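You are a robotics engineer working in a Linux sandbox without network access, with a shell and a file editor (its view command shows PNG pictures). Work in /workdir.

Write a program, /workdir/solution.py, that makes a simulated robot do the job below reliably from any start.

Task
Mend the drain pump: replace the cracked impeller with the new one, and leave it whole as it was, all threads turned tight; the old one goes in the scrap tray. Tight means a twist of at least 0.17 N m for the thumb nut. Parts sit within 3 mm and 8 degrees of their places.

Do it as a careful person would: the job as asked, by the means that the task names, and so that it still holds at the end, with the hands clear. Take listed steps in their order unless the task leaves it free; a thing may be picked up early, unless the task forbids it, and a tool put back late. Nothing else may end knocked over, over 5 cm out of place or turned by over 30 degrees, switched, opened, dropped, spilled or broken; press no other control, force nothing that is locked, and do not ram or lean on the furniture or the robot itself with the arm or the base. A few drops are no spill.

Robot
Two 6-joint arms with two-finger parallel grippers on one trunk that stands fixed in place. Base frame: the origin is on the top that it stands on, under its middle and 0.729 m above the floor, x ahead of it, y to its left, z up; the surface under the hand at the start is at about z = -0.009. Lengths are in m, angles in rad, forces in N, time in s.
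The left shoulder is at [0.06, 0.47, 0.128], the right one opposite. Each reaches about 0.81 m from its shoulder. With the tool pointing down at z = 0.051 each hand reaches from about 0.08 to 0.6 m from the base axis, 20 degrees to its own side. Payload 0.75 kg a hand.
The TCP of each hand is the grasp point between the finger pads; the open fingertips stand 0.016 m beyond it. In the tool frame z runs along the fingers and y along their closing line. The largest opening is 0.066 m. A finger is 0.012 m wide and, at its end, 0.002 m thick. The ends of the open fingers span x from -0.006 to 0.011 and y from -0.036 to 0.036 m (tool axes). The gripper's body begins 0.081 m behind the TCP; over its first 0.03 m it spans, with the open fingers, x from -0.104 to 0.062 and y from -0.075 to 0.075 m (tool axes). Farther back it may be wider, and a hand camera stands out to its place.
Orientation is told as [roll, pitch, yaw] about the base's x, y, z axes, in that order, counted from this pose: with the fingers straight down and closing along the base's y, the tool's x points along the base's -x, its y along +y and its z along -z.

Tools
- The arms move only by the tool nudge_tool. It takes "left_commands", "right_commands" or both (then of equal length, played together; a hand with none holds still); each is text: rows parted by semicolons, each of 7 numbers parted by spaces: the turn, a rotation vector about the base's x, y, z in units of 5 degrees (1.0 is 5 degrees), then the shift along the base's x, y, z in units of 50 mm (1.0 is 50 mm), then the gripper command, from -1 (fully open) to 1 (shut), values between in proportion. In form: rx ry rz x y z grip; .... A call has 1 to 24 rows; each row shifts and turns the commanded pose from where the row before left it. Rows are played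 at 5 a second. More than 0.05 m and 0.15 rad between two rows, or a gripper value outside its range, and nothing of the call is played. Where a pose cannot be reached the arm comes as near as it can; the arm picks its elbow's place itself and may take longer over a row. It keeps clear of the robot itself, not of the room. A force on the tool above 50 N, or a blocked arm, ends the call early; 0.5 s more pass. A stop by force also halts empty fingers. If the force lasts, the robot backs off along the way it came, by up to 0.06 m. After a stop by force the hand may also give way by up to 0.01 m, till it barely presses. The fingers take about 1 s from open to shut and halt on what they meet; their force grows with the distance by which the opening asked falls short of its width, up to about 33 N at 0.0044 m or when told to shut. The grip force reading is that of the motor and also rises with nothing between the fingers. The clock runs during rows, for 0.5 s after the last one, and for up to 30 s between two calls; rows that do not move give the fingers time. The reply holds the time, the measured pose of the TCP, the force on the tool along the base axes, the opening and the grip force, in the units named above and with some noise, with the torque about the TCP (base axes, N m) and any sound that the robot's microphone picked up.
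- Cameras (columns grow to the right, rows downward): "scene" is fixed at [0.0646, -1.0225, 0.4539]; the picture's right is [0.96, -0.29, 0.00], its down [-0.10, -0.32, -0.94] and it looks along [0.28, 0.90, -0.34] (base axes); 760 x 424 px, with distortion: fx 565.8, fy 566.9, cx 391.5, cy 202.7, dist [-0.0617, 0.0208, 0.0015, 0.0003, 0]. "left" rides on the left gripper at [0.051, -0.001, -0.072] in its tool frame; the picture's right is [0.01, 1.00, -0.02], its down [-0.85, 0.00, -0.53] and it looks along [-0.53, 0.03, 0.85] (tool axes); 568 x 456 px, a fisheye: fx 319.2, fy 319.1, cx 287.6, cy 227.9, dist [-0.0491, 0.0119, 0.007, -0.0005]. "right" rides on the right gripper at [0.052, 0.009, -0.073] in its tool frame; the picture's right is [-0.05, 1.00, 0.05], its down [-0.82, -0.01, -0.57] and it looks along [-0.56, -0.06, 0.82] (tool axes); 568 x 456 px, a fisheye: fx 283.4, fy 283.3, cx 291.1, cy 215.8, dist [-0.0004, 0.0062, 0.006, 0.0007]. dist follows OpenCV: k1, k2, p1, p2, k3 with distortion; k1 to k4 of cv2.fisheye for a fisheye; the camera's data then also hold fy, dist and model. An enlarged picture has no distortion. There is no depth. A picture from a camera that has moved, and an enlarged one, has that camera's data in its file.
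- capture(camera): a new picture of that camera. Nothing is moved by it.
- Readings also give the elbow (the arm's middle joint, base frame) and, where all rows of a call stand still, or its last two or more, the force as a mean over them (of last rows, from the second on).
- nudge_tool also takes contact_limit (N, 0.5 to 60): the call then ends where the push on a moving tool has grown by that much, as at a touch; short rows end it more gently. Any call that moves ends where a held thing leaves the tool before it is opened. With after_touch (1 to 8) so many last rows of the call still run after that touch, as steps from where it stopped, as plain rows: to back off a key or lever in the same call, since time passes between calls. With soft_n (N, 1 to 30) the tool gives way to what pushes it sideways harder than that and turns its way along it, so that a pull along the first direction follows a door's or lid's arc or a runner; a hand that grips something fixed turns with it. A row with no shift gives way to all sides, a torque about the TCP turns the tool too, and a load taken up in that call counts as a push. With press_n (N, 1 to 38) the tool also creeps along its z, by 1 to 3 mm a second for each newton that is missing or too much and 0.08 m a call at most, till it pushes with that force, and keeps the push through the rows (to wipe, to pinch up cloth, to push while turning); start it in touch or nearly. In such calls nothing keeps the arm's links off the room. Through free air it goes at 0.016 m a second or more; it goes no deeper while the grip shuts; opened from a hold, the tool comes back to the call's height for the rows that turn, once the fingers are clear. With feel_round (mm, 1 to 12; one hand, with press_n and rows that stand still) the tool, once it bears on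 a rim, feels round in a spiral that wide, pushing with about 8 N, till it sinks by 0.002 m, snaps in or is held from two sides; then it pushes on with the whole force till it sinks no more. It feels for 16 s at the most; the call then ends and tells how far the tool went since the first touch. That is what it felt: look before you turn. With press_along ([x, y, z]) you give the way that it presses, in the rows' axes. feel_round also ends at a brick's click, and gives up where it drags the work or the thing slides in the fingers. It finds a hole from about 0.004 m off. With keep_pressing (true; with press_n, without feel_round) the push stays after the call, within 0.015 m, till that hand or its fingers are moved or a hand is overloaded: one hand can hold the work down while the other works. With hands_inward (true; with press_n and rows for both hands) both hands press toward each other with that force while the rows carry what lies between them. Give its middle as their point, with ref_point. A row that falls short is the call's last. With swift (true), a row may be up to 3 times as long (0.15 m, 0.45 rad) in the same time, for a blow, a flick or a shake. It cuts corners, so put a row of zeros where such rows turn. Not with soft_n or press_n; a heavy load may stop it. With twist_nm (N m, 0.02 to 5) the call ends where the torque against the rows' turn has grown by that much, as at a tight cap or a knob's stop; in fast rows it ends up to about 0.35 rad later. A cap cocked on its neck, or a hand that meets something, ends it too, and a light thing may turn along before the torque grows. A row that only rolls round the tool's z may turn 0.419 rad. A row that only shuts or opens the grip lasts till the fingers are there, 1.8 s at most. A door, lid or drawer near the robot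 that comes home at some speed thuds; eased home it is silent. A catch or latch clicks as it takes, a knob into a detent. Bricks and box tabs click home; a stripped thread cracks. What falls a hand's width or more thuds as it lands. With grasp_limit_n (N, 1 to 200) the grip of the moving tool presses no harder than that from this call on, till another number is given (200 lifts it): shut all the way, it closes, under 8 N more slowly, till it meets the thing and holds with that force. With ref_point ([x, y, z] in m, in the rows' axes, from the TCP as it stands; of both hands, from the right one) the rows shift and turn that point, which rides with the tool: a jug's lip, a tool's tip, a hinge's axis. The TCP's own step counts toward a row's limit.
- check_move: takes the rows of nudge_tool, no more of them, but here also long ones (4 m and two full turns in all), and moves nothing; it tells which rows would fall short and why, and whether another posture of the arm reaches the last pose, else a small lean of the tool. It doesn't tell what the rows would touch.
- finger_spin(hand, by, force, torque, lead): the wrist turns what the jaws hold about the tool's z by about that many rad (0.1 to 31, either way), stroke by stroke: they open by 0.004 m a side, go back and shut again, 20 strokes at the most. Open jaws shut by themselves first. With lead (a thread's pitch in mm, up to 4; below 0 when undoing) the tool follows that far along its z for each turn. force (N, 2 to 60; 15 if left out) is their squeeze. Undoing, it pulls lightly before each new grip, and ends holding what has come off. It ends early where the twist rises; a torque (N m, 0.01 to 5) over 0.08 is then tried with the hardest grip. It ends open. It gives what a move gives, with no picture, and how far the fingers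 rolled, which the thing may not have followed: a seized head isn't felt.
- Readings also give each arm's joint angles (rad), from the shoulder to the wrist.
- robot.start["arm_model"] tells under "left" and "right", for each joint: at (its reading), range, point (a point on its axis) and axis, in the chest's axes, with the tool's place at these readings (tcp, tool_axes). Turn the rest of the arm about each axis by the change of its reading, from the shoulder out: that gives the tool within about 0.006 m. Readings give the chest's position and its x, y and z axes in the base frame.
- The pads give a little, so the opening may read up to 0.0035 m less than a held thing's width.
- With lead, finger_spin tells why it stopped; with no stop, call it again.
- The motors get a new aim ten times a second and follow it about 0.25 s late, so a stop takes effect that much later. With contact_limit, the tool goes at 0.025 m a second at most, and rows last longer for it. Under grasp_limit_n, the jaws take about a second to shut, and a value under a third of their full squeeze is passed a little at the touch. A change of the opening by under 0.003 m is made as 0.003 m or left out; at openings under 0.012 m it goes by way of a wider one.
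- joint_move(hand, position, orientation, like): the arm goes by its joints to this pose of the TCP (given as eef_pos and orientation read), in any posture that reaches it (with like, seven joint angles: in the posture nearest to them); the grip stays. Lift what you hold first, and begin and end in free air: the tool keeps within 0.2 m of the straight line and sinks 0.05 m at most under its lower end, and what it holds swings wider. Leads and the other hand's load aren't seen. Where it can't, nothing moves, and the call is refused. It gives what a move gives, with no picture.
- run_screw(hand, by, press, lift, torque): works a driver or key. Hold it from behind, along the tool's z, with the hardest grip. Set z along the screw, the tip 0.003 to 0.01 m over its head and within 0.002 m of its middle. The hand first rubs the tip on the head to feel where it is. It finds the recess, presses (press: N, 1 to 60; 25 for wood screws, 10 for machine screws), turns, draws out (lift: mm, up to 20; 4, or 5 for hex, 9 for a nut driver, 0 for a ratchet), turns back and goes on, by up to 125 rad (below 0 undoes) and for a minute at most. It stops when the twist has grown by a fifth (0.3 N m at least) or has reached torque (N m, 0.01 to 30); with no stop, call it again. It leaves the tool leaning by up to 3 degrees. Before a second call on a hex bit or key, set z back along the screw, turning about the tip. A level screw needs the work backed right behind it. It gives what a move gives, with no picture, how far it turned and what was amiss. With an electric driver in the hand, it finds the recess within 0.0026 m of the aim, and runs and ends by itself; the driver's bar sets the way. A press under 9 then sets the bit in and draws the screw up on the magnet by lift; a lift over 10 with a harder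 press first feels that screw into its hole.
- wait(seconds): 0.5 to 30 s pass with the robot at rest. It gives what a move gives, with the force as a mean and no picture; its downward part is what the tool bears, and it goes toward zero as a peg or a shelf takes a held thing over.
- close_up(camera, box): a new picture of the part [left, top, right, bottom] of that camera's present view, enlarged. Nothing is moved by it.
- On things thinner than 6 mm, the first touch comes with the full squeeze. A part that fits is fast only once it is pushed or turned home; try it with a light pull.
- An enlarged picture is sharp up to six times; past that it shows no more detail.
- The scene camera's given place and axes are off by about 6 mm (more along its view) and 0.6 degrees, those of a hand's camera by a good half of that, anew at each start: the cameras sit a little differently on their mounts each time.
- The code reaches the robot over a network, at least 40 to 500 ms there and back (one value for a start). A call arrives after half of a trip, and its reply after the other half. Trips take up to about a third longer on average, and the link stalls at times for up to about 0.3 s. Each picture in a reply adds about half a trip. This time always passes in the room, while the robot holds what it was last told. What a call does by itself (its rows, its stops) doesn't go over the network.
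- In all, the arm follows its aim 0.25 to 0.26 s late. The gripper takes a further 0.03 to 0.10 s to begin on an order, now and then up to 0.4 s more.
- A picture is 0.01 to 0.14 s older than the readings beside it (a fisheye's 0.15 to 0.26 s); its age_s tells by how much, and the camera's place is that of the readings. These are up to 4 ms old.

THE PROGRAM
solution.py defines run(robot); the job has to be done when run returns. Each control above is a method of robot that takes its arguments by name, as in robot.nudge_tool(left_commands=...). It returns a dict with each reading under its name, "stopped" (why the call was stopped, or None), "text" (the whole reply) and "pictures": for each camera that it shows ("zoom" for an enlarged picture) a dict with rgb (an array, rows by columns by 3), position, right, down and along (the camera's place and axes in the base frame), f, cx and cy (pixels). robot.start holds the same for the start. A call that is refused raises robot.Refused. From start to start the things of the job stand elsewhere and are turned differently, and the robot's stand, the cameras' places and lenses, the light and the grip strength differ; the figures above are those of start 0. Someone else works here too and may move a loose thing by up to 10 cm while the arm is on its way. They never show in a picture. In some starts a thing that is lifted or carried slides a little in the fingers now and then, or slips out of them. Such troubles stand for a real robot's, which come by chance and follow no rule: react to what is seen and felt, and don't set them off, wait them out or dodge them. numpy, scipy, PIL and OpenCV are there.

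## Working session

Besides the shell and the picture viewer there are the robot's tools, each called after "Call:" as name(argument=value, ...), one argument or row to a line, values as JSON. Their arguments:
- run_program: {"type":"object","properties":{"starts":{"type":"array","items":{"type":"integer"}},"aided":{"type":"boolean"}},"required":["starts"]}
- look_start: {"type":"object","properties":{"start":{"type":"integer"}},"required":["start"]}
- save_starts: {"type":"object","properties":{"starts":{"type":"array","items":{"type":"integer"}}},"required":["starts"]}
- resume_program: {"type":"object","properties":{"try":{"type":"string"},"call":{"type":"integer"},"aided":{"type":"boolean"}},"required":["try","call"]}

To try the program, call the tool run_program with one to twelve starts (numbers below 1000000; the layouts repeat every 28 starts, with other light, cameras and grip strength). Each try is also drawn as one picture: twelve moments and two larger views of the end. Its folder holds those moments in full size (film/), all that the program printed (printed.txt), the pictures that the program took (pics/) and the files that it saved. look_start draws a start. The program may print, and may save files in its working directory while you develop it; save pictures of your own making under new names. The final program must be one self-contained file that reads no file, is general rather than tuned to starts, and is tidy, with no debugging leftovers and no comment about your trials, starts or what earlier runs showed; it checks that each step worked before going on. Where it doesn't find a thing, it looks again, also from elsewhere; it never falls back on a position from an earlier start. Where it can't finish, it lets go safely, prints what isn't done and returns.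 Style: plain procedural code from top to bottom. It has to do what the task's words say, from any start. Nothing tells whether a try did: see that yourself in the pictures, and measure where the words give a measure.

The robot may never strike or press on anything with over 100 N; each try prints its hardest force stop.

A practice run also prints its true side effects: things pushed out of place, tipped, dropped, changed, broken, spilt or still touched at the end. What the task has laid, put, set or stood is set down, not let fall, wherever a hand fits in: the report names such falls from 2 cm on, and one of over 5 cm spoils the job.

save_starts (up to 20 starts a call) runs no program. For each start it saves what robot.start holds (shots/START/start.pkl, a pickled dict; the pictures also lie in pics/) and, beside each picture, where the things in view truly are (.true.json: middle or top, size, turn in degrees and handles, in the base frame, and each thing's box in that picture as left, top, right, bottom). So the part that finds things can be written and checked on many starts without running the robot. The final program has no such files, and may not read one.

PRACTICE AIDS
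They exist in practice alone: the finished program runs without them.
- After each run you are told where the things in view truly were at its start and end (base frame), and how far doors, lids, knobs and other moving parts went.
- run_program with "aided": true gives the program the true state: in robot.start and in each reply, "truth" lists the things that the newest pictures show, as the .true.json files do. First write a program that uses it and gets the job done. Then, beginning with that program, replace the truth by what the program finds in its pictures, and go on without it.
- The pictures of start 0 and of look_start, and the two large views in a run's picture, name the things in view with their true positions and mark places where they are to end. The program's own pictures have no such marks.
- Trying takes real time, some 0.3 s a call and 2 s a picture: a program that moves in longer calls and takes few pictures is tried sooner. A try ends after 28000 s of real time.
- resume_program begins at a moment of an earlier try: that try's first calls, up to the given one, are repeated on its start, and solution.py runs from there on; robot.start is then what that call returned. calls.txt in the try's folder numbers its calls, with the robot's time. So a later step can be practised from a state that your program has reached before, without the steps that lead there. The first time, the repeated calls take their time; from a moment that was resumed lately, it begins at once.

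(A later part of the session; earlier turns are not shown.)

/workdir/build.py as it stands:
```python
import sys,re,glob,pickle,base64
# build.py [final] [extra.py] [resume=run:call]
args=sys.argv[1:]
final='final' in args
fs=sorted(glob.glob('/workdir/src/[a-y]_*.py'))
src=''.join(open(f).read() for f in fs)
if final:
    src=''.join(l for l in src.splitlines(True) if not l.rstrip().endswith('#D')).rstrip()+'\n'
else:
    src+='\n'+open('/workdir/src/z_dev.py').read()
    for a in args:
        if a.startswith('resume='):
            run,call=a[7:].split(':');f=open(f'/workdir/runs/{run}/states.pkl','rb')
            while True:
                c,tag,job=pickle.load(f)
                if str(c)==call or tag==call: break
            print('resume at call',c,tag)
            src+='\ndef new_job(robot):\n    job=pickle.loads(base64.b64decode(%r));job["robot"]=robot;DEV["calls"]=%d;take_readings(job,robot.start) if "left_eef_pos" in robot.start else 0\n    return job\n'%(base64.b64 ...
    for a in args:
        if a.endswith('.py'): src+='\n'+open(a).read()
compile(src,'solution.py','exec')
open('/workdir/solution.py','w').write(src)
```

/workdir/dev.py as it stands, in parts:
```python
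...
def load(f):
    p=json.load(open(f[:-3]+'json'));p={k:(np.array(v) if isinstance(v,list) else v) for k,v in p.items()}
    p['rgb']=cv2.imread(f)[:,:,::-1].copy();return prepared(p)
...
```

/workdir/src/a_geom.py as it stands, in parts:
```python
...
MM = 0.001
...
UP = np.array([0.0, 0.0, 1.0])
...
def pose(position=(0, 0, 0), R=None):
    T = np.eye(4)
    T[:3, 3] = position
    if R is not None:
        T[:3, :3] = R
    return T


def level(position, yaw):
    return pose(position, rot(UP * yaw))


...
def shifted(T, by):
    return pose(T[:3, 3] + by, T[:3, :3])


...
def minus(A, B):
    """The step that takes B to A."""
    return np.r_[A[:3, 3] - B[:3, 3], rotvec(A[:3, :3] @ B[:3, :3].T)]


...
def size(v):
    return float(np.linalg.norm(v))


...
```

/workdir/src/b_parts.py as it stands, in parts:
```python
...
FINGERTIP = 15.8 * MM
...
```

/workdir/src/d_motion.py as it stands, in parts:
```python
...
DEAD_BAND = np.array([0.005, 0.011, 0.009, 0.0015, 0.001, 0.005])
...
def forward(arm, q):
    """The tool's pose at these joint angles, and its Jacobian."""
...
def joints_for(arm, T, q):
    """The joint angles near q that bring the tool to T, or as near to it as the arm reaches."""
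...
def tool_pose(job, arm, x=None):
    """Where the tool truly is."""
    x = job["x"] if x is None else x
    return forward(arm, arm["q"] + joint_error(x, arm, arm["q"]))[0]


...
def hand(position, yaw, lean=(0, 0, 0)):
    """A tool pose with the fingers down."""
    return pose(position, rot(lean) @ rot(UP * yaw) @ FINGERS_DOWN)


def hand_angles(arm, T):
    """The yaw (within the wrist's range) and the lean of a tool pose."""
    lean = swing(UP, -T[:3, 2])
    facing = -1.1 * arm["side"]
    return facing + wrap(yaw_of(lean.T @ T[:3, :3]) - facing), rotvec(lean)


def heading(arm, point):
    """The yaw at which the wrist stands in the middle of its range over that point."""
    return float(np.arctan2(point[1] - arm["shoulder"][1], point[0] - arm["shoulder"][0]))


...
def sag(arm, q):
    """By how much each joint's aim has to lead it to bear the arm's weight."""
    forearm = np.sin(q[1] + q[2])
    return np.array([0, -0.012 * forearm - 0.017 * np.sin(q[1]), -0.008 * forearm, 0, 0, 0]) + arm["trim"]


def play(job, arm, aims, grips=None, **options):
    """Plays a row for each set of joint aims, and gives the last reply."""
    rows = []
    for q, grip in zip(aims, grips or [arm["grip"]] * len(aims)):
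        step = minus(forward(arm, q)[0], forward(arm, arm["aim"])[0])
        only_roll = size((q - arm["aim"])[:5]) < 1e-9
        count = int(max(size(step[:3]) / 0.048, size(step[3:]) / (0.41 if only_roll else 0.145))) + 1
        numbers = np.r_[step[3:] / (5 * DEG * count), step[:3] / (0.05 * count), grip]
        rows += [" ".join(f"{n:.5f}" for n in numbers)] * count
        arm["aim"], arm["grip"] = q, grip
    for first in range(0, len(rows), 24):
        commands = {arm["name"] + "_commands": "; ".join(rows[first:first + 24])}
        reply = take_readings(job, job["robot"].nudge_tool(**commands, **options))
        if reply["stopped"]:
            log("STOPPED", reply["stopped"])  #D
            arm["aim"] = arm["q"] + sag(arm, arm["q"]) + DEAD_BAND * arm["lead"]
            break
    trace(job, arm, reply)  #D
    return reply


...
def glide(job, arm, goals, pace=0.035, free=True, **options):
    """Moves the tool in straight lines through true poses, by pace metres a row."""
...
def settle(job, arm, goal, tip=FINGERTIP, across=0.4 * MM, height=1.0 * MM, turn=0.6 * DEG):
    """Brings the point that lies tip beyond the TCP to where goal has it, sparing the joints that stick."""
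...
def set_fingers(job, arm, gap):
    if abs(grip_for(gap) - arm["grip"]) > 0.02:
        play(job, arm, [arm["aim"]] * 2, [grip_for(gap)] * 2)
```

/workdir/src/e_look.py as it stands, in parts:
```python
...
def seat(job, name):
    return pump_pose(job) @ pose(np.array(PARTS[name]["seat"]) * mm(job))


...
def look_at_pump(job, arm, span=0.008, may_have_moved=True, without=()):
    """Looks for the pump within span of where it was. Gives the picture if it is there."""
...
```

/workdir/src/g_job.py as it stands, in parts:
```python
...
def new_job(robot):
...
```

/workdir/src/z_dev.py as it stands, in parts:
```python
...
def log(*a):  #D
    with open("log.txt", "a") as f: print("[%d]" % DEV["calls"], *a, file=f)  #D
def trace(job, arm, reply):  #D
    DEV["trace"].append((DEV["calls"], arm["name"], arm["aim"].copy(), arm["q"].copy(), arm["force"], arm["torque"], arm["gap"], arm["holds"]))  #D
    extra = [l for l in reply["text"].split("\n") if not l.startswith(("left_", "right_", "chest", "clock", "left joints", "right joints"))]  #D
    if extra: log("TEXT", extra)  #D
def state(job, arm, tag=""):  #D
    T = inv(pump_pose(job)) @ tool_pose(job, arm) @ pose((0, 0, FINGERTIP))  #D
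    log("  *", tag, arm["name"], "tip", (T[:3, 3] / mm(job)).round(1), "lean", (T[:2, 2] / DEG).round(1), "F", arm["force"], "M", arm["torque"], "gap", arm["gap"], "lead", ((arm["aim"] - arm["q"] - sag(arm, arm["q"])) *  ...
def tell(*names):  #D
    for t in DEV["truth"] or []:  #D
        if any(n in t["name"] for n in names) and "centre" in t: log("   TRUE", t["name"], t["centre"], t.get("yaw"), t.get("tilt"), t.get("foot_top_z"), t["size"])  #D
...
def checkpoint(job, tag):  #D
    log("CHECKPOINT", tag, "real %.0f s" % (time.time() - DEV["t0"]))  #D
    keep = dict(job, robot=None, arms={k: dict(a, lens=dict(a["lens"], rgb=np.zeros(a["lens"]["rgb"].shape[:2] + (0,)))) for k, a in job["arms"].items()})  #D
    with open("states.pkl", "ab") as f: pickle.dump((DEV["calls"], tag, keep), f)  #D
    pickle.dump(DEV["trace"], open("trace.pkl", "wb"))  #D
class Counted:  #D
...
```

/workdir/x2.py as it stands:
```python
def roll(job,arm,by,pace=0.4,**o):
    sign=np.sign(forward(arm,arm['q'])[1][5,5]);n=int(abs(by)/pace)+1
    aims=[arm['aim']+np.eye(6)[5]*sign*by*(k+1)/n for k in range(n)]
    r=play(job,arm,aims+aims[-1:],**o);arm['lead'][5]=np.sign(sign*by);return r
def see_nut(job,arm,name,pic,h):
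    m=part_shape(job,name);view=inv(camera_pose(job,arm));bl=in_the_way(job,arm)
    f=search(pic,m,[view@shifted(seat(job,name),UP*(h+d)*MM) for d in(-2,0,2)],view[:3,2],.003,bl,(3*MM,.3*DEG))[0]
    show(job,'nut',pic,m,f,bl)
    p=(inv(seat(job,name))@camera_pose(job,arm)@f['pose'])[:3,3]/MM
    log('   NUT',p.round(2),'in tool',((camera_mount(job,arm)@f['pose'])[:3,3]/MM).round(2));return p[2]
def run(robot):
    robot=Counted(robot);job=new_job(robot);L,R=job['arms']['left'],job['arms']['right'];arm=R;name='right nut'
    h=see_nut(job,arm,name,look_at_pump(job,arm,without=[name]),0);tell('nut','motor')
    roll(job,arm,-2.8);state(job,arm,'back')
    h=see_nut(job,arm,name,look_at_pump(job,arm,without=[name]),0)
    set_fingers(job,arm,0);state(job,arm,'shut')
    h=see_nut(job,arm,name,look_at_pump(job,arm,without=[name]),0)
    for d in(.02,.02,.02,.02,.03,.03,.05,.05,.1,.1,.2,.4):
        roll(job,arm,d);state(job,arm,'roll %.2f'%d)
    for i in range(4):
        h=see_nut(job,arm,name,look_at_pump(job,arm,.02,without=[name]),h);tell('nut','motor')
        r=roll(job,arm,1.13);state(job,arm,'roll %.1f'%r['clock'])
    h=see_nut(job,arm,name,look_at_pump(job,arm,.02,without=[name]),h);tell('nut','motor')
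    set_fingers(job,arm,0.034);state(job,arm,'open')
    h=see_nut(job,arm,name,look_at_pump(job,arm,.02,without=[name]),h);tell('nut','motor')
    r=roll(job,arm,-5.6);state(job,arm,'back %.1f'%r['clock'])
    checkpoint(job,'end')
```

```bash
cd /workdir && cat > k.py <<'EOF'
exec(open('dev.py').read());exec(open('src/b_parts.py').read());exec(open('src/d_motion.py').read())
for run in sorted(glob.glob('runs/007*')):
    try: tr=pickle.load(open(run+'/trace.pkl','rb'));job=pickle.load(open(run+'/states.pkl','rb'))[2]
    except Exception as e: print(run,e);continue
    for n in('left','right'):
        arm=job['arms'][n];arm['trim']=np.zeros(6);X=[];Y=[]
        for c,nm,aim,q,F,M,gap,h in tr:
            if nm==n: X.append(aim-q-sag(arm,q));Y.append(-forward(arm,q)[1].T@np.r_[F,M])
        X=np.array(X);Y=np.array(Y)
        if len(X)>10: print(run,n,len(X),np.array([np.polyfit(X[:,j],Y[:,j],1)[0] for j in range(6)]).round(1),np.array([np.corrcoef(X[:,j],Y[:,j])[0,1] for j in range(6)]).round(2),(np.percentile(Y,90,0)-np.percentile(Y,10,0)).round(2)/2)
EOF
python3 k.py
```

```text
runs/007_start1 [Errno 2] No such file or directory: 'runs/007_start1/trace.pkl'
runs/007_start10 [Errno 2] No such file or directory: 'runs/007_start10/trace.pkl'
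runs/007_start17 [Errno 2] No such file or directory: 'runs/007_start17/trace.pkl'
runs/007_start19 [Errno 2] No such file or directory: 'runs/007_start19/trace.pkl'
runs/007_start27 [Errno 2] No such file or directory: 'runs/007_start27/trace.pkl'
runs/007_start3 [Errno 2] No such file or directory: 'runs/007_start3/trace.pkl'
runs/007_start5 [Errno 2] No such file or directory: 'runs/007_start5/trace.pkl'
runs/007_start6 [Errno 2] No such file or directory: 'runs/007_start6/trace.pkl'
```

```bash
cd /workdir && python3 - <<'EOF'
s=open('x2.py').read()
s=s[:s.index('def run')]+'''def run(robot):
    robot=Counted(robot);job=new_job(robot);L,R=job['arms']['left'],job['arms']['right'];arm=R;name='right nut';h=0
    for i in range(12):
        roll(job,arm,-(2.8-arm['q'][5]));state(job,arm,'back')
        h=see_nut(job,arm,name,look_at_pump(job,arm,without=[name]),h+1);tell('nut')
        G=hand(seat(job,name)[:3,3]+UP*(FINGERTIP+(3+h)*MM),hand_angles(arm,tool_pose(job,arm))[0])
        settle(job,arm,G,tip=.012,across=.6*MM,turn=.05);state(job,arm,'set')
        checkpoint(job,'s%d'%i)
        set_fingers(job,arm,0);state(job,arm,'shut')
        r=roll(job,arm,5.6);state(job,arm,'roll %.1f'%r['clock'])
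        h=see_nut(job,arm,name,look_at_pump(job,arm,without=[name]),h+1);tell('nut')
        if h>12.5: break
        set_fingers(job,arm,0.034);state(job,arm,'open')
    glide(job,arm,[shifted(tool_pose(job,arm),UP*.004)],free=False);state(job,arm,'pull')
    h=see_nut(job,arm,name,look_at_pump(job,arm,without=[name]),h+3);tell('nut')
    play(job,arm,[arm['aim']])
    checkpoint(job,'end')
'''
open('x2.py','w').write(s)
EOF
python3 build.py x2.py resume=008_start27:32
```

```text
resume at call 32 at nut
```

Call:
resume_program(
  try="008_start27",
  call=32,
  aided=true,
)

```text
start 27: the program ran to its end; ended at 219 s after 109 calls; force stops 0; side effects: the hand isn't clear of dp cover; picture: runs/010_start27/film.png
truly, at the start (base frame, m): new impeller middle [0.136, -0.065, 0.022], turned -6.0 degrees; pump housing middle [0.245, -0.012, 0.098], turned -88.0 degrees; inlet cover middle [0.261, -0.012, 0.133], turned -88.0 degrees; thumb nut middle [0.26, 0.04, 0.133], turned -88.0 degrees; thumb nut middle [0.263, -0.064, 0.133], turned -88.0 degrees; scrap top [0.301, -0.246, 0.015], turned 90.0 degrees; pump motor middle [0.266, -0.012, 0.074], turned -88.0 degrees; scrap tray middle [0.301, -0.246, 0.022], turned 90.0 degrees; pump repair board middle [0.26, -0.022, 0.005], turned -90.0 degrees; leaflet middle [0.518, -0.389, 0.132], turned -89.0 degrees
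truly, at the end (base frame, m): new impeller middle [0.136, -0.065, 0.022], turned -6.0 degrees; pump housing middle [0.245, -0.012, 0.098], turned -88.0 degrees; inlet cover middle [0.262, -0.011, 0.133], turned -88.0 degrees; thumb nut middle [0.26, 0.04, 0.133], turned -87.0 degrees; thumb nut middle [0.265, -0.063, 0.138], turned 150.0 degrees; scrap top [0.301, -0.246, 0.015], turned 90.0 degrees; pump motor middle [0.267, -0.011, 0.074], turned -88.0 degrees; pump repair board middle [0.26, -0.022, 0.005], turned -90.0 degrees; scrap tray middle [0.301, -0.246, 0.022], turned 90.0 degrees; bleach jug middle [0.441, 0.498, 0.145], turned 149.0 degrees; leaflet middle [0.518, -0.389, 0.132], turned -89.0 degrees; thread stand parts board middle [0.497, -0.221, -0.174], turned -90.0 degrees
```

```bash
cd /workdir && grep -v "saw\|pump motor\|learn\|settle\|0.04, 0.133\|shut\|open" runs/010_start27/log.txt | cut -c1-170
```

```text
[33]   * back right tip [ -1.3 -52.1 117.4] lean [-0.6 -0. ] F [1.6 2.  1.3] M [-0.04  0.05  0.03] gap 0.04 lead [ 4.  5.  7. -2. -0.  9.]
[34]    NUT [-0.1   0.05 -0.13] in tool [-0.25  1.46 19.57]
[34]    TRUE thumb nut [0.263, -0.064, 0.133] -88.0 0 [0.125, 0.141] [0.025, 0.025, 0.016]
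[35]   * set right tip [  0.1 -51.8 117.1] lean [-0.3 -0.2] F [-0.7 -1.3  1.6] M [0.01 0.04 0.  ] gap 0.04 lead [ 4.  9.  7. -6. -4.  9.]
[35] CHECKPOINT s0 real 4 s
[37]   * roll 58.1 right tip [  0.2 -51.9 117.5] lean [-0.1 -0.3] F [-1.7 -3.8  2.5] M [ 0.03 -0.06 -0.07] gap 0.0237 lead [ 3.  9.  9. -2. -5. -2.]
[38]    NUT [-0.24 -0.07  0.6 ] in tool [-0.28  0.08 19.05]
[38]    TRUE thumb nut [0.263, -0.064, 0.133] -127.0 0 [0.125, 0.141] [0.025, 0.025, 0.016]
[40]   * back right tip [ -1.2 -52.7 115.1] lean [-0.3 -0.8] F [-0.3 -3.5 -1. ] M [ 0.08 -0.03  0.04] gap 0.0336 lead [ 1.  6.  6. -2. -8. 14.]
[41]    NUT [0.14 0.3  1.32] in tool [ 1.08  0.97 15.86]
[41]    TRUE thumb nut [0.263, -0.064, 0.133] -127.0 0 [0.125, 0.141] [0.025, 0.025, 0.016]
[45]   * set right tip [  0.3 -52.3 118.3] lean [ 0.1 -0.4] F [ 0.5  0.8 -1.3] M [-0.02  0.06 -0.04] gap 0.0336 lead [  1. -14.   3.  -4.  -8.  -7.]
[45] CHECKPOINT s1 real 30 s
[47]   * roll 73.8 right tip [  0.9 -51.4 119. ] lean [ 0.3 -0.1] F [ 1.3  0.7 -0.2] M [ 0.17  0.21 -0.05] gap 0.0227 lead [  1. -13.   4.  -4.  -4.  -2.]
[48]    NUT [-0.41 -0.31  1.14] in tool [-1.06 -0.07 19.92]
[48]    TRUE thumb nut [0.264, -0.063, 0.134] -165.0 0 [0.126, 0.142] [0.025, 0.025, 0.016]
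[50]   * back right tip [  0.2 -52.1 119. ] lean [ 0.2 -0.2] F [-0.2 -1.2 -1.7] M [ 0.05 -0.03  0.04] gap 0.0339 lead [  1. -13.   4.  -4.  -7.   9.]
[51]    NUT [0.02 0.38 2.24] in tool [ 0.59 -0.25 18.81]
[51]    TRUE thumb nut [0.264, -0.063, 0.134] -165.0 0 [0.126, 0.142] [0.025, 0.025, 0.016]
[51]   * set right tip [  0.2 -52.2 119. ] lean [ 0.2 -0.2] F [-0.2 -1.2 -1.7] M [ 0.05 -0.03  0.04] gap 0.0339 lead [  1. -13.   4.  -4.  -7.   9.]
[51] CHECKPOINT s2 real 52 s
[53]   * roll 84.8 right tip [ -0.1 -52.  119.8] lean [0.3 0. ] F [0.2 1.5 1.1] M [ 0.12  0.22 -0.09] gap 0.0221 lead [  1. -10.   3.  -4.  -5.  -5.]
[54]    NUT [-0.14 -0.17  2.37] in tool [-0.42  0.14 19.49]
[54]    TRUE thumb nut [0.264, -0.063, 0.135] 155.0 0 [0.127, 0.143] [0.025, 0.025, 0.016]
[56]   * back right tip [  0.1 -52.  119.8] lean [ 0.4 -0.1] F [-0.7 -0.8 -1.4] M [ 0.03 -0.05  0.05] gap 0.0342 lead [  0. -10.   2.  -3.  -5.  13.]
[57]    NUT [0.17 0.32 3.18] in tool [ 0.4   0.04 18.65]
[57]    TRUE thumb nut [0.264, -0.063, 0.135] 155.0 0 [0.127, 0.143] [0.025, 0.025, 0.016]
[57]   * set right tip [  0.1 -52.1 119.7] lean [ 0.3 -0.1] F [-0.7 -0.8 -1.4] M [ 0.03 -0.05  0.05] gap 0.0342 lead [  0. -10.   2.  -3.  -5.  13.]
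[57] CHECKPOINT s3 real 75 s
[59]   * roll 95.8 right tip [ -0.  -51.8 120.6] lean [0.3 0.1] F [-0.3 -0.6  0.2] M [ 0.28  0.1  -0.07] gap 0.0221 lead [ 1. -8.  2. -4. -4. -4.]
[60]    NUT [-0.17 -0.07  3.2 ] in tool [-0.26  0.2  19.45]
[60]    TRUE thumb nut [0.264, -0.063, 0.136] 114.0 0 [0.128, 0.144] [0.025, 0.025, 0.016]
[62]   * back right tip [  0.2 -51.2 120.5] lean [0.4 0.2] F [ 0.5 -0.5 -0.8] M [-0.01  0.01  0.04] gap 0.0342 lead [ 1. -9.  3. -5. -2. 14.]
[63]    NUT [0.1  0.25 3.95] in tool [-0.38 -0.04 18.6 ]
[63]    TRUE thumb nut [0.264, -0.063, 0.136] 114.0 0 [0.128, 0.144] [0.025, 0.025, 0.016]
[65]   * set right tip [ -0.2 -52.5 121. ] lean [ 0.2 -0.1] F [-1.9 -2.6 -2.6] M [ 0.04 -0.09  0.05] gap 0.0342 lead [ -7.  -9.   4.   1. -11.   4.]
[65] CHECKPOINT s4 real 99 s
[67]   * roll 108.7 right tip [ -0.4 -52.  121.8] lean [-0.1  0.2] F [-1.1 -0.8  0.4] M [-0.09  0.1  -0.07] gap 0.0224 lead [ -5.  -8.   5.  -5. -10.  -4.]
[68]    NUT [-0.38 -0.32  3.89] in tool [-0.25  0.27 19.95]
[68]    TRUE thumb nut [0.264, -0.063, 0.137] 71.0 0 [0.129, 0.145] [0.025, 0.025, 0.016]
[70]   * back right tip [  1.2 -51.6 121.6] lean [0.2 0.5] F [ 1.   2.1 -0.8] M [0.   0.   0.04] gap 0.0342 lead [-3. -7.  4. -4. -3.  9.]
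[71]    NUT [-0.05 -0.01  4.36] in tool [-0.79 -1.29 19.35]
[71]    TRUE thumb nut [0.264, -0.063, 0.137] 71.0 0 [0.129, 0.145] [0.025, 0.025, 0.016]
[75]   * set right tip [  0.5 -51.8 121.2] lean [0.1 0.2] F [ 0.1 -1.9 -1.5] M [-0.06 -0.03 -0.04] gap 0.0342 lead [  5.   7.   1.   1.  -4. -10.]
[75] CHECKPOINT s5 real 122 s
[77]   * roll 124.0 right tip [  0.3 -51.2 121.9] lean [0.1 0.4] F [ 0.1 -2.3  5.8] M [-0.11  0.07 -0.09] gap 0.0224 lead [ 5.  8.  1.  0. -2. -6.]
[78]    NUT [-0.28 -0.2   4.89] in tool [-0.95  0.29 19.07]
[78]    TRUE thumb nut [0.264, -0.063, 0.138] 29.0 0 [0.13, 0.146] [0.025, 0.025, 0.016]
[80]   * back right tip [ -1. -51. 121.] lean [-0.1  0.3] F [-0.8 -2.4 -0.5] M [-0.1  -0.05  0.06] gap 0.0346 lead [ 4.  5.  3. -3. -5.  7.]
[81]    NUT [0.08 0.15 5.82] in tool [-0.58  1.24 17.22]
[81]    TRUE thumb nut [0.264, -0.063, 0.138] 29.0 0 [0.13, 0.146] [0.025, 0.025, 0.016]
[86]   * set right tip [  0.2 -52.3 123.4] lean [0.4 0.2] F [-1.9 -2.2  0.2] M [0.04 0.03 0.07] gap 0.0346 lead [ 3.  5.  3. -1. -1.  6.]
[86] CHECKPOINT s6 real 146 s
[88]   * roll 140.7 right tip [ -0.8 -52.5 123.7] lean [0.2 0.1] F [ 0.  -2.  -0.1] M [ 0.02 -0.02 -0.09] gap 0.0234 lead [ 2.  5.  4. -2. -5. -2.]
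[89]    NUT [-0.75 -0.58  5.11] in tool [-0.16  0.12 20.59]
[89]    TRUE thumb nut [0.263, -0.064, 0.138] -11.0 1 [0.13, 0.146] [0.025, 0.025, 0.016]
[91]   * back right tip [ -1.1 -52.  123.6] lean [0.2 0.1] F [-1.2 -2.9 -1.3] M [ 0.04 -0.01  0.06] gap 0.0342 lead [ 1.  5.  4. -4. -5. 13.]
[92]    NUT [-0.35 -0.04  5.91] in tool [ 0.19  0.6  19.79]
[92]    TRUE thumb nut [0.263, -0.064, 0.138] -11.0 0 [0.13, 0.146] [0.025, 0.025, 0.016]
[99]   * set right tip [ -0.3 -52.  122.4] lean [0.2 0. ] F [0.1 1.8 1.1] M [ 0.06 -0.05 -0.02] gap 0.0342 lead [ 1. -1. 13. -1. -3.  8.]
[99] CHECKPOINT s7 real 173 s
[101]   * roll 159.2 right tip [ -0.4 -51.8 122.1] lean [0.2 0.1] F [1.4 2.9 1.3] M [ 0.07 -0.02 -0.07] gap 0.0237 lead [ 1. -0. 11. -2. -0. -1.]
[102]    NUT [-0.34  0.27  5.6 ] in tool [ 0.13  0.14 18.59]
[102]    TRUE thumb nut [0.264, -0.063, 0.138] -51.0 0 [0.13, 0.146] [0.025, 0.025, 0.016]
[104]   * back right tip [ -1.9 -53.5 120. ] lean [-0.1 -0.3] F [1.3 1.1 0.2] M [-0.03  0.03  0.07] gap 0.0336 lead [ 1. -1.  4. -4. -2. 12.]
[105]    NUT [-0.26  0.44  5.69] in tool [ 2.17  1.39 16.42]
[105]    TRUE thumb nut [0.264, -0.063, 0.138] -51.0 0 [0.13, 0.146] [0.025, 0.025, 0.016]
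[113]   * set right tip [  0.6 -51.7 122.7] lean [0.7 0.4] F [-0.9 -2.9 -1.4] M [-0.06  0.06 -0.05] gap 0.0336 lead [ 4.  3. -2. -0. -7. -0.]
[113] CHECKPOINT s8 real 200 s
[115]   * roll 178.7 right tip [  1.  -50.8 123.6] lean [0.7 0.5] F [-1.7 -2.2  0.7] M [-0.06  0.02 -0.07] gap 0.0237 lead [ 3.  1.  4.  0. -9. -2.]
[116]    NUT [-0.39 -0.12  5.73] in tool [-1.28  0.12 19.88]
[116]    TRUE thumb nut [0.264, -0.063, 0.139] -90.0 0 [0.131, 0.147] [0.025, 0.025, 0.016]
[118]   * back right tip [  0.5 -50.2 123.7] lean [0.8 0.8] F [-1.4 -0.7 -0.7] M [0.03 0.01 0.08] gap 0.0339 lead [ 3.  2.  3. -2. -3.  6.]
[119]    NUT [-0.07  0.7   6.25] in tool [-1.39 -0.53 19.44]
[119]    TRUE thumb nut [0.264, -0.063, 0.138] -90.0 0 [0.13, 0.146] [0.025, 0.025, 0.016]
[122]   * set right tip [ -0.3 -52.5 122.8] lean [0.1 0.3] F [-2.  -4.3 -0.9] M [ 0.07  0.   -0.05] gap 0.0339 lead [-4.  9.  1. -5. -6. -1.]
[122] CHECKPOINT s9 real 223 s
[124]   * roll 192.8 right tip [ -0.8 -52.4 122.5] lean [0.1 0.1] F [-2.1 -0.5  1.9] M [-0.11  0.14 -0.05] gap 0.0237 lead [-6.  7.  2. -2. -8. -7.]
[125]    NUT [-0.11  0.04  4.7 ] in tool [ 0.78  0.1  19.9 ]
[125]    TRUE thumb nut [0.265, -0.063, 0.138] -129.0 0 [0.13, 0.146] [0.025, 0.025, 0.016]
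[127]   * back right tip [ -0.1 -52.6 122. ] lean [0.1 0.2] F [-1.3 -4.  -0.9] M [ 0.04 -0.03  0.08] gap 0.0336 lead [-4.  7.  2. -4. -7. 13.]
[128]    NUT [0.29 0.52 5.89] in tool [ 1.03  0.46 18.28]
[128]    TRUE thumb nut [0.265, -0.063, 0.138] -129.0 0 [0.13, 0.146] [0.025, 0.025, 0.016]
[128]   * set right tip [ -0.3 -52.4 122.1] lean [0.1 0.2] F [-1.3 -4.  -0.9] M [ 0.04 -0.03  0.08] gap 0.0336 lead [-4.  7.  2. -4. -7. 13.]
[128] CHECKPOINT s10 real 243 s
[130]   * roll 203.8 right tip [ -0.5 -51.9 121.8] lean [0.1 0.2] F [0.3 1.2 2.4] M [-0.13  0.07 -0.07] gap 0.0234 lead [-5.  6.  2. -3. -6. -7.]
[131]    NUT [0.11 0.28 5.37] in tool [ 0.42  0.18 18.55]
[131]    TRUE thumb nut [0.264, -0.063, 0.138] -169.0 0 [0.13, 0.146] [0.025, 0.025, 0.016]
[133]   * back right tip [ -0.  -52.  121.9] lean [0.1 0.3] F [-0.7 -2.3 -0.1] M [-0.01 -0.01  0.08] gap 0.0342 lead [-3.  7.  1. -4. -4. 15.]
[134]    NUT [0.27 0.73 6.06] in tool [ 0.71  0.26 17.88]
[134]    TRUE thumb nut [0.264, -0.063, 0.138] -169.0 0 [0.13, 0.146] [0.025, 0.025, 0.016]
[134]   * set right tip [ -0.1 -51.9 121.9] lean [0.1 0.3] F [-0.7 -2.3 -0.1] M [-0.01 -0.01  0.08] gap 0.0342 lead [-3.  7.  1. -4. -4. 15.]
[134] CHECKPOINT s11 real 262 s
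[136]   * roll 215.0 right tip [  0.6 -51.  122.2] lean [0.2 0.5] F [-0.2  0.3 -0.2] M [-0.02  0.08 -0.06] gap 0.0227 lead [-3.  6.  3. -4. -1. -3.]
[137]    NUT [0.22 0.05 5.51] in tool [-0.97  0.2  18.67]
[137]    TRUE thumb nut [0.265, -0.063, 0.138] 150.0 0 [0.13, 0.146] [0.025, 0.025, 0.016]
[139]   * pull right tip [  1.4 -50.3 126.5] lean [0.3 0.6] F [-0.4 -1.  -2.5] M [ 0.03 -0.03 -0.03] gap 0.0336 lead [ -3. -12.  -6.  -3.   2.   4.]
[140]    NUT [0.38 0.35 5.67] in tool [-1.84  0.46 22.9 ]
[140]    TRUE thumb nut [0.265, -0.063, 0.138] 150.0 0 [0.13, 0.146] [0.025, 0.025, 0.016]
[141] CHECKPOINT end real 283 s
```

```bash
cd /workdir && python3 - <<'EOF'
s=open('x2.py').read()
s=s[:s.index('def run')]+'''def run(robot):
    robot=Counted(robot);job=new_job(robot);L,R=job['arms']['left'],job['arms']['right'];arm=R;name='right nut';h=1
    log(arm['model']['range'],L['model']['range'])
    roll(job,arm,5.6);state(job,arm,'back')
    r=play(job,arm,[arm['aim']]*2,[1,1],grasp_limit_n=4);state(job,arm,'shut %s'%r['right_finger_force'])
    roll(job,arm,-4.4);state(job,arm,'roll')
    for i in range(6):
        roll(job,arm,-.2);state(job,arm,'roll')
    h=see_nut(job,arm,name,look_at_pump(job,arm,.02,without=[name]),0);tell('nut')
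    set_fingers(job,arm,0.034);roll(job,arm,4)
    r=play(job,arm,[arm['aim']]*2,[1,1]);state(job,arm,'shut %s'%r['right_finger_force'])
    for i in range(4):
        roll(job,arm,-.2);state(job,arm,'roll')
    h=see_nut(job,arm,name,look_at_pump(job,arm,.02,without=[name]),0);tell('nut')
    r=play(job,arm,[arm['aim']]*4,[1]*4,grasp_limit_n=200);state(job,arm,'shut %s'%r['right_finger_force'])
    for k in range(4):
        for i in range(5):
            roll(job,arm,-.03);state(job,arm,'roll')
        h=see_nut(job,arm,name,look_at_pump(job,arm,.02,without=[name]),0);tell('nut')
    checkpoint(job,'end')
'''
open('x2.py','w').write(s)
EOF
python3 build.py x2.py resume=010_start27:s1
```

```text
resume at call 45 s1
```

Call:
resume_program(
  try="010_start27",
  call=45,
  aided=true,
)

```text
start 27: the program ran to its end; ended at 120 s after 43 calls; force stops 0; side effects: dp nut1 is still touched; picture: runs/011_start27/film.png
truly, at the start (base frame, m): new impeller middle [0.136, -0.065, 0.022], turned -6.0 degrees; pump housing middle [0.245, -0.012, 0.098], turned -88.0 degrees; inlet cover middle [0.261, -0.012, 0.133], turned -88.0 degrees; thumb nut middle [0.26, 0.04, 0.133], turned -88.0 degrees; thumb nut middle [0.263, -0.064, 0.133], turned -88.0 degrees; scrap top [0.301, -0.246, 0.015], turned 90.0 degrees; pump motor middle [0.266, -0.012, 0.074], turned -88.0 degrees; scrap tray middle [0.301, -0.246, 0.022], turned 90.0 degrees; pump repair board middle [0.26, -0.022, 0.005], turned -90.0 degrees; leaflet middle [0.518, -0.389, 0.132], turned -89.0 degrees
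truly, at the end (base frame, m): new impeller middle [0.135, -0.065, 0.022], turned -6.0 degrees; pump housing middle [0.245, -0.012, 0.098], turned -88.0 degrees; inlet cover middle [0.262, -0.012, 0.133], turned -88.0 degrees; thumb nut middle [0.26, 0.04, 0.133], turned -88.0 degrees; thumb nut middle [0.264, -0.064, 0.133], turned 6.0 degrees; scrap top [0.301, -0.247, 0.015], turned 90.0 degrees; pump motor middle [0.267, -0.012, 0.074], turned -88.0 degrees; pump repair board middle [0.26, -0.022, 0.005], turned -90.0 degrees; scrap tray middle [0.301, -0.247, 0.022], turned 90.0 degrees; bleach jug middle [0.441, 0.498, 0.145], turned 149.0 degrees; leaflet middle [0.518, -0.389, 0.132], turned -89.0 degrees; thread stand parts board middle [0.497, -0.221, -0.174], turned -90.0 degrees
```

```bash
cd /workdir && grep -v "saw\|pump motor\|settle" runs/011_start27/log.txt | cut -c1-190; head -3 runs/011_start27/calls.txt
```

```text
[45] [[-3.05433, 3.05433], [-1.81514, 1.22173], [0.0, 0.0], [0.03491, 3.10669], [-3.05433, 3.05433], [-1.8326, 2.19911], [-3.05433, 3.05433]] [[-3.05433, 3.05433], [-1.81514, 1.22173], [0.0,
[46]   * back right tip [  0.6 -52.  118.8] lean [ 0.2 -0.3] F [-1.4 -1.8 -2.7] M [ 0.04 -0.03 -0.06] gap 0.0336 lead [  1. -15.   6.  -2.  -9.  -2.]
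[47]   * shut 3.1 right tip [  1.1 -50.8 118.8] lean [0.3 0. ] F [-1.  -0.3  0.1] M [ 0.1   0.01 -0.01] gap 0.0243 lead [  1. -14.   5.  -3.  -2.  -2.]
[48] STOPPED stopped in row 5 (right hand): the held thing left the tool; the commanded pose is now the measured one
[48] TEXT ['stopped in row 5 (right hand): the held thing left the tool; the commanded pose is now the measured one']
[48]   * roll right tip [  3.2 -54.5 119. ] lean [ 0.4 -0.5] F [-1.   0.2  1.2] M [-0.02 -0.05 -0.04] gap 0.023 lead [ 3. -7.  5. -2. -1. -5.]
[49]   * roll right tip [  2.5 -54.9 119. ] lean [ 0.3 -0.6] F [-1.5 -2.3  0.5] M [ 0.02 -0.01  0.1 ] gap 0.023 lead [ 3. -6.  4. -3. -3.  6.]
[50]   * roll right tip [  1.8 -55.4 118.8] lean [ 0.1 -0.7] F [-0.1  0.2  4.9] M [-0.04  0.11  0.05] gap 0.023 lead [ 3. -6.  4. -5. -6.  7.]
[51]   * roll right tip [  1.2 -54.9 118.7] lean [-0.1 -0.7] F [-1.6 -1.3  1.6] M [-0.09  0.03  0.1 ] gap 0.023 lead [ 3. -7.  5. -8. -7. 16.]
[52]   * roll right tip [  0.3 -54.6 118.7] lean [-0.2 -0.7] F [-0.7 -0.6  2. ] M [-0.11  0.03  0.09] gap 0.023 lead [  1.  -8.   6. -10.  -9.  15.]
[53]   * roll right tip [ -0.3 -54.3 118.8] lean [-0.2 -0.6] F [-1.9 -2.9  1. ] M [0.03 0.01 0.11] gap 0.023 lead [  0.  -6.   4. -11.  -7.  13.]
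[54]   * roll right tip [ -0.8 -54.  118.8] lean [-0.2 -0.7] F [-2.  -1.1  0.3] M [-0.14  0.05  0.07] gap 0.023 lead [ -1.  -7.   6. -11.  -9.  12.]
[55]    learn right True chi 3.9 pump [ 0.2653 -0.0085  0.0106  0.0338] scale 0.9966 [-25.  -1.  -1.  64. -10. -26.]
[55]    NUT [ 0.4  -0.08  0.12] in tool [-3.68  0.09 20.68]
[55]    TRUE thumb nut [0.26, 0.04, 0.133] -88.0 0 [0.125, 0.14] [0.025, 0.025, 0.016]
[55]    TRUE thumb nut [0.264, -0.063, 0.133] 88.0 0 [0.125, 0.141] [0.025, 0.025, 0.016]
[57] TEXT ['right hand out of reach, approached as far as the arm can: row 9 (row 9: joint 6 at its end (1 is at the shoulder); short by 0.001 m and 0.209 rad)']
[58]   * shut 6.1 right tip [  0.2 -53.  118.4] lean [ 0.9 -0.5] F [0.4 1.9 1.3] M [0.02 0.13 0.02] gap 0.023 lead [  -9.   -8.    5.    5.    6. -973.]
[59]   * roll right tip [  0.2 -53.  118.4] lean [ 0.9 -0.5] F [-0.2  1.2 -0.7] M [0.04 0.02 0.08] gap 0.023 lead [  -9.   -8.    6.    5.    4. -941.]
[60]   * roll right tip [  0.1 -52.9 118.4] lean [ 0.9 -0.5] F [ 0.7  2.5 -0.2] M [-0.03  0.04  0.05] gap 0.023 lead [  -8.   -8.    6.    4.    5. -942.]
[61]   * roll right tip [  0.  -52.9 118.4] lean [ 0.9 -0.4] F [0.4 2.9 0.8] M [-0.01  0.    0.06] gap 0.023 lead [  -9.   -7.    4.    5.    7. -939.]
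[62]   * roll right tip [ -0.  -52.8 118.4] lean [ 0.9 -0.5] F [0.4 2.2 0.7] M [ 0.03 -0.08  0.1 ] gap 0.023 lead [  -9.   -8.    6.    5.    5. -941.]
[63]    learn right True chi 0.4 pump [ 0.2655 -0.0092  0.0106  0.0364] scale 0.9966 [-25.  -1.  -0.  64. -10. -26.]
[63]    NUT [ 0.04 -0.13  0.47] in tool [ 0.31  0.15 20.04]
[63]    TRUE thumb nut [0.26, 0.04, 0.133] -88.0 0 [0.125, 0.14] [0.025, 0.025, 0.016]
[63]    TRUE thumb nut [0.264, -0.063, 0.133] 42.0 0 [0.125, 0.141] [0.025, 0.025, 0.016]
[64]   * shut 27.5 right tip [ -0.5 -52.  118.4] lean [ 0.8 -0.4] F [ 0.9  3.6 -1.2] M [-0.06 -0.02  0.04] gap 0.0224 lead [  -8.   -7.    4.    3.    7. -942.]
[65]   * roll right tip [ -0.5 -52.  118.4] lean [ 0.9 -0.4] F [1.9 2.2 0.1] M [-0.03 -0.04  0.09] gap 0.0224 lead [  -9.   -8.    5.    5.    6. -934.]
[66]   * roll right tip [ -0.5 -52.  118.4] lean [ 0.9 -0.5] F [0.6 2.1 0.3] M [-0.05 -0.02  0.08] gap 0.0224 lead [  -9.   -8.    5.    5.    5. -936.]
[67]   * roll right tip [ -0.5 -52.  118.4] lean [ 0.9 -0.5] F [1.1 2.7 0. ] M [-0.12  0.01  0.05] gap 0.0224 lead [  -9.   -8.    6.    5.    4. -940.]
[68]   * roll right tip [ -0.5 -52.  118.4] lean [ 0.9 -0.4] F [0.2 1.6 0. ] M [-0.06 -0.03  0.1 ] gap 0.0224 lead [  -9.   -8.    5.    5.    5. -935.]
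[69]   * roll right tip [ -0.5 -52.  118.4] lean [ 0.9 -0.4] F [1.4 2.  0. ] M [-0.08  0.    0.08] gap 0.0224 lead [  -9.   -8.    5.    5.    6. -936.]
[70]    learn right True chi 0.3 pump [ 0.2654 -0.0093  0.0106  0.0364] scale 0.9966 [-25.  -1.  -0.  64. -10. -26.]
[70]    NUT [-0.07 -0.13  0.24] in tool [ 0.23  0.23 20.27]
[70]    TRUE thumb nut [0.26, 0.04, 0.133] -88.0 0 [0.125, 0.14] [0.025, 0.025, 0.016]
[70]    TRUE thumb nut [0.264, -0.063, 0.133] 33.0 0 [0.125, 0.141] [0.025, 0.025, 0.016]
[71]   * roll right tip [ -0.5 -51.9 118.4] lean [ 0.8 -0.5] F [1.3 2.  0. ] M [-0.09  0.04  0.07] gap 0.0224 lead [  -9.   -9.    6.    4.    3. -938.]
[72]   * roll right tip [ -0.5 -51.8 118.4] lean [ 0.8 -0.4] F [1.7 2.3 0.2] M [-0.08  0.01  0.08] gap 0.0224 lead [  -8.   -8.    5.    3.    6. -938.]
[73]   * roll right tip [ -0.5 -51.9 118.4] lean [ 0.8 -0.4] F [ 0.1 -0.4  0.2] M [-0.12  0.03  0.1 ] gap 0.0224 lead [  -9.   -7.    4.    3.    6. -937.]
[74]   * roll right tip [ -0.5 -51.9 118.4] lean [ 0.7 -0.4] F [ 1.9  2.4 -0.9] M [-0.18  0.05  0.08] gap 0.0224 lead [  -8.   -8.    6.    3.    4. -934.]
[75]   * roll right tip [ -0.5 -51.9 118.4] lean [ 0.8 -0.4] F [2.1 1.8 0. ] M [-0.16  0.03  0.05] gap 0.0224 lead [  -9.   -8.    6.    3.    4. -937.]
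[76]    learn right True chi 1.0 pump [ 0.2654 -0.0093  0.0106  0.0355] scale 0.9966 [-25.  -1.  -0.  64. -11. -25.]
[76]    NUT [-0.09 -0.13  0.11] in tool [ 0.28  0.21 20.41]
[76]    TRUE thumb nut [0.26, 0.04, 0.133] -88.0 0 [0.125, 0.14] [0.025, 0.025, 0.016]
[76]    TRUE thumb nut [0.264, -0.063, 0.133] 24.0 0 [0.125, 0.141] [0.025, 0.025, 0.016]
[77]   * roll right tip [ -0.4 -51.9 118.4] lean [ 0.7 -0.4] F [0.9 2.9 0.8] M [ 0.17 -0.17  0.1 ] gap 0.0224 lead [  -8.   -8.    6.    2.    4. -931.]
[78]   * roll right tip [ -0.4 -51.8 118.5] lean [ 0.7 -0.3] F [0.7 0.  0. ] M [ 0.18 -0.17  0.08] gap 0.0224 lead [  -7.   -8.    5.    1.    5. -932.]
[79]   * roll right tip [ -0.4 -51.8 118.5] lean [ 0.7 -0.3] F [-0.3  0.2  0. ] M [ 0.26 -0.22  0.1 ] gap 0.0224 lead [  -8.   -8.    5.    2.    5. -933.]
[80]   * roll right tip [ -0.4 -51.8 118.5] lean [ 0.7 -0.3] F [-1.  -0.3 -0.3] M [ 0.14 -0.17  0.11] gap 0.0224 lead [  -7.   -8.    6.    1.    4. -933.]
[81]   * roll right tip [ -0.4 -51.8 118.5] lean [ 0.7 -0.3] F [-0.2 -0.9 -0.7] M [ 0.22 -0.18  0.11] gap 0.0224 lead [  -8.   -8.    5.    2.    6. -936.]
[82]    learn right True chi 0.5 pump [ 0.2653 -0.0093  0.0106  0.0355] scale 0.9966 [-25.  -1.  -0.  64. -11. -25.]
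[82]    NUT [-0.17 -0.02 -0.16] in tool [ 0.14  0.19 20.71]
[82]    TRUE thumb nut [0.26, 0.04, 0.133] -88.0 0 [0.125, 0.14] [0.025, 0.025, 0.016]
[82]    TRUE thumb nut [0.264, -0.064, 0.133] 15.0 0 [0.125, 0.141] [0.025, 0.025, 0.016]
[83]   * roll right tip [ -0.3 -51.8 118.5] lean [ 0.6 -0.3] F [ 0.3 -1.5 -0.4] M [ 0.24 -0.23  0.1 ] gap 0.0224 lead [  -7.   -8.    5.   -0.    5. -929.]
[84]   * roll right tip [ -0.4 -51.8 118.5] lean [ 0.6 -0.3] F [-0.3 -1.  -0.5] M [ 0.25 -0.23  0.09] gap 0.0224 lead [  -7.   -8.    5.   -1.    5. -930.]
[85]   * roll right tip [ -0.3 -51.8 118.5] lean [ 0.6 -0.3] F [0.  2.7 0.5] M [ 0.17 -0.18  0.09] gap 0.0224 lead [  -7.   -7.    5.    0.    6. -936.]
[86]   * roll right tip [ -0.3 -51.8 118.5] lean [ 0.6 -0.3] F [0.4 3.  0.9] M [ 0.15 -0.13  0.05] gap 0.0224 lead [  -7.   -8.    5.   -1.    5. -936.]
[87]   * roll right tip [ -0.3 -51.8 118.5] lean [ 0.7 -0.3] F [-0.2  0.7  0.2] M [ 0.23 -0.24  0.11] gap 0.0224 lead [  -8.   -7.    5.    1.    6. -932.]
[88]    learn right True chi 0.0 pump [ 0.2652 -0.0094  0.0106  0.0361] scale 0.9966 [-25.  -1.  -0.  64. -11. -25.]
[88]    NUT [-0.17  0.04 -0.17] in tool [ 0.15  0.17 20.76]
[88]    TRUE thumb nut [0.26, 0.04, 0.133] -88.0 0 [0.125, 0.14] [0.025, 0.025, 0.016]
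[88]    TRUE thumb nut [0.264, -0.064, 0.133] 6.0 0 [0.125, 0.141] [0.025, 0.025, 0.016]
[88] CHECKPOINT end real 169 s
1 2.0 s nudge_tool
2 2.2 s close_up
3 3.8 s nudge_tool
```

```bash
cd /workdir && python3 - <<'EOF'
s=open('src/d_motion.py').read()
s=s.replace('''        step = minus(forward(arm, q)[0], forward(arm, arm["aim"])[0])
        only_roll = size((q - arm["aim"])[:5]) < 1e-9
''','''        T = forward(arm, q)[0]
        step = minus(T, forward(arm, arm["aim"])[0])
        only_roll = size(np.cross(step[3:], T[:3, 2])) < 1e-4
''')
s=s.replace('''    facing = -1.1 * arm["side"]
''','''    facing = heading(arm, T[:3, 3])
''')
s+='''

def roll(job, arm, to, about=0.0, rise=0.0, pace=0.4, **options):
    """Rolls the wrist to the angle to (anticlockwise from above), round an axis set off along the tool's x."""
    start, turn = forward(arm, arm["aim"])[0], to - arm["side"] * arm["aim"][5]
    count = int(abs(turn) / pace) + 1
    aims = [arm["aim"]]
    for share in np.arange(1, count + 1) / count:
        T = start @ level((about, 0, -rise * share), -turn * share) @ pose((-about, 0, 0))
        aims.append(joints_for(arm, T, aims[-1]))
    reply = play(job, arm, aims[1:] + aims[-1:], **options)
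    arm["lead"] = np.clip((arm["aim"] - arm["q"] - sag(arm, arm["q"])) / DEAD_BAND, -1, 1)
    return reply
'''
open('src/d_motion.py','w').write(s)
s=open('x2.py').read()
s=s[s.index('def see_nut'):s.index('def run')]+'''def run(robot):
    robot=Counted(robot);job=new_job(robot);L,R=job['arms']['left'],job['arms']['right'];arm=R;name='right nut';h=1
    X=.003;w=lambda:arm['side']*arm['aim'][5]
    def centre():
        G=hand(seat(job,name)[:3,3]+UP*(FINGERTIP+3*MM),hand_angles(arm,tool_pose(job,arm))[0])@pose((-X,0,0))
        settle(job,arm,G,tip=.012,across=.8*MM,turn=.05);state(job,arm,'set')
    centre()
    try: roll(job,arm,2.8,X);state(job,arm,'back')
    except robot.Refused as e: log('REFUSED',e);return
    centre()
    h=see_nut(job,arm,name,look_at_pump(job,arm,.008,without=[name]),0);tell('nut')
    r=play(job,arm,[arm['aim']]*2,[1,1],grasp_limit_n=4);state(job,arm,'shut %s'%r['right_finger_force'])
    roll(job,arm,-1.8,X,-.0007);state(job,arm,'roll')
    for i in range(5):
        roll(job,arm,w()-.2,X);state(job,arm,'roll')
    h=see_nut(job,arm,name,look_at_pump(job,arm,.02,without=[name]),0);tell('nut')
    set_fingers(job,arm,0.034);roll(job,arm,1.5,X);centre()
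    checkpoint(job,'nearly')
    r=play(job,arm,[arm['aim']]*2,[1,1]);state(job,arm,'shut %s'%r['right_finger_force'])
    for i in range(4):
        roll(job,arm,w()-.2,X);state(job,arm,'roll')
    h=see_nut(job,arm,name,look_at_pump(job,arm,.02,without=[name]),0);tell('nut')
    r=play(job,arm,[arm['aim']]*4,[1]*4,grasp_limit_n=200);state(job,arm,'shut %s'%r['right_finger_force'])
    for k in range(4):
        for i in range(5):
            roll(job,arm,w()-.03,X);state(job,arm,'roll')
        h=see_nut(job,arm,name,look_at_pump(job,arm,.02,without=[name]),0);tell('nut')
    checkpoint(job,'end')
'''
open('x2.py','w').write(s)
EOF
python3 build.py x2.py resume=010_start27:s1
```

```text
resume at call 45 s1
```

Call:
resume_program(
  try="010_start27",
  call=45,
  aided=true,
)

```text
start 27: the program ran to its end; ended at 136 s after 56 calls; force stops 0; side effects: dp nut1 is still touched; picture: runs/012_start27/film.png
truly, at the start (base frame, m): new impeller middle [0.136, -0.065, 0.022], turned -6.0 degrees; pump housing middle [0.245, -0.012, 0.098], turned -88.0 degrees; inlet cover middle [0.261, -0.012, 0.133], turned -88.0 degrees; thumb nut middle [0.26, 0.04, 0.133], turned -88.0 degrees; thumb nut middle [0.263, -0.064, 0.133], turned -88.0 degrees; scrap top [0.301, -0.246, 0.015], turned 90.0 degrees; pump motor middle [0.266, -0.012, 0.074], turned -88.0 degrees; scrap tray middle [0.301, -0.246, 0.022], turned 90.0 degrees; pump repair board middle [0.26, -0.022, 0.005], turned -90.0 degrees; leaflet middle [0.518, -0.389, 0.132], turned -89.0 degrees
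truly, at the end (base frame, m): new impeller middle [0.135, -0.065, 0.022], turned -6.0 degrees; pump housing middle [0.244, -0.013, 0.098], turned -90.0 degrees; inlet cover middle [0.261, -0.013, 0.133], turned -90.0 degrees; thumb nut middle [0.261, 0.039, 0.133], turned -90.0 degrees; thumb nut middle [0.261, -0.064, 0.132], turned -121.0 degrees; scrap top [0.301, -0.247, 0.015], turned 90.0 degrees; pump motor middle [0.266, -0.013, 0.074], turned -90.0 degrees; pump repair board middle [0.26, -0.022, 0.005], turned -90.0 degrees; scrap tray middle [0.301, -0.247, 0.022], turned 90.0 degrees; bleach jug middle [0.441, 0.498, 0.145], turned 149.0 degrees; leaflet middle [0.518, -0.389, 0.132], turned -89.0 degrees; thread stand parts board middle [0.497, -0.221, -0.174], turned -90.0 degrees
```

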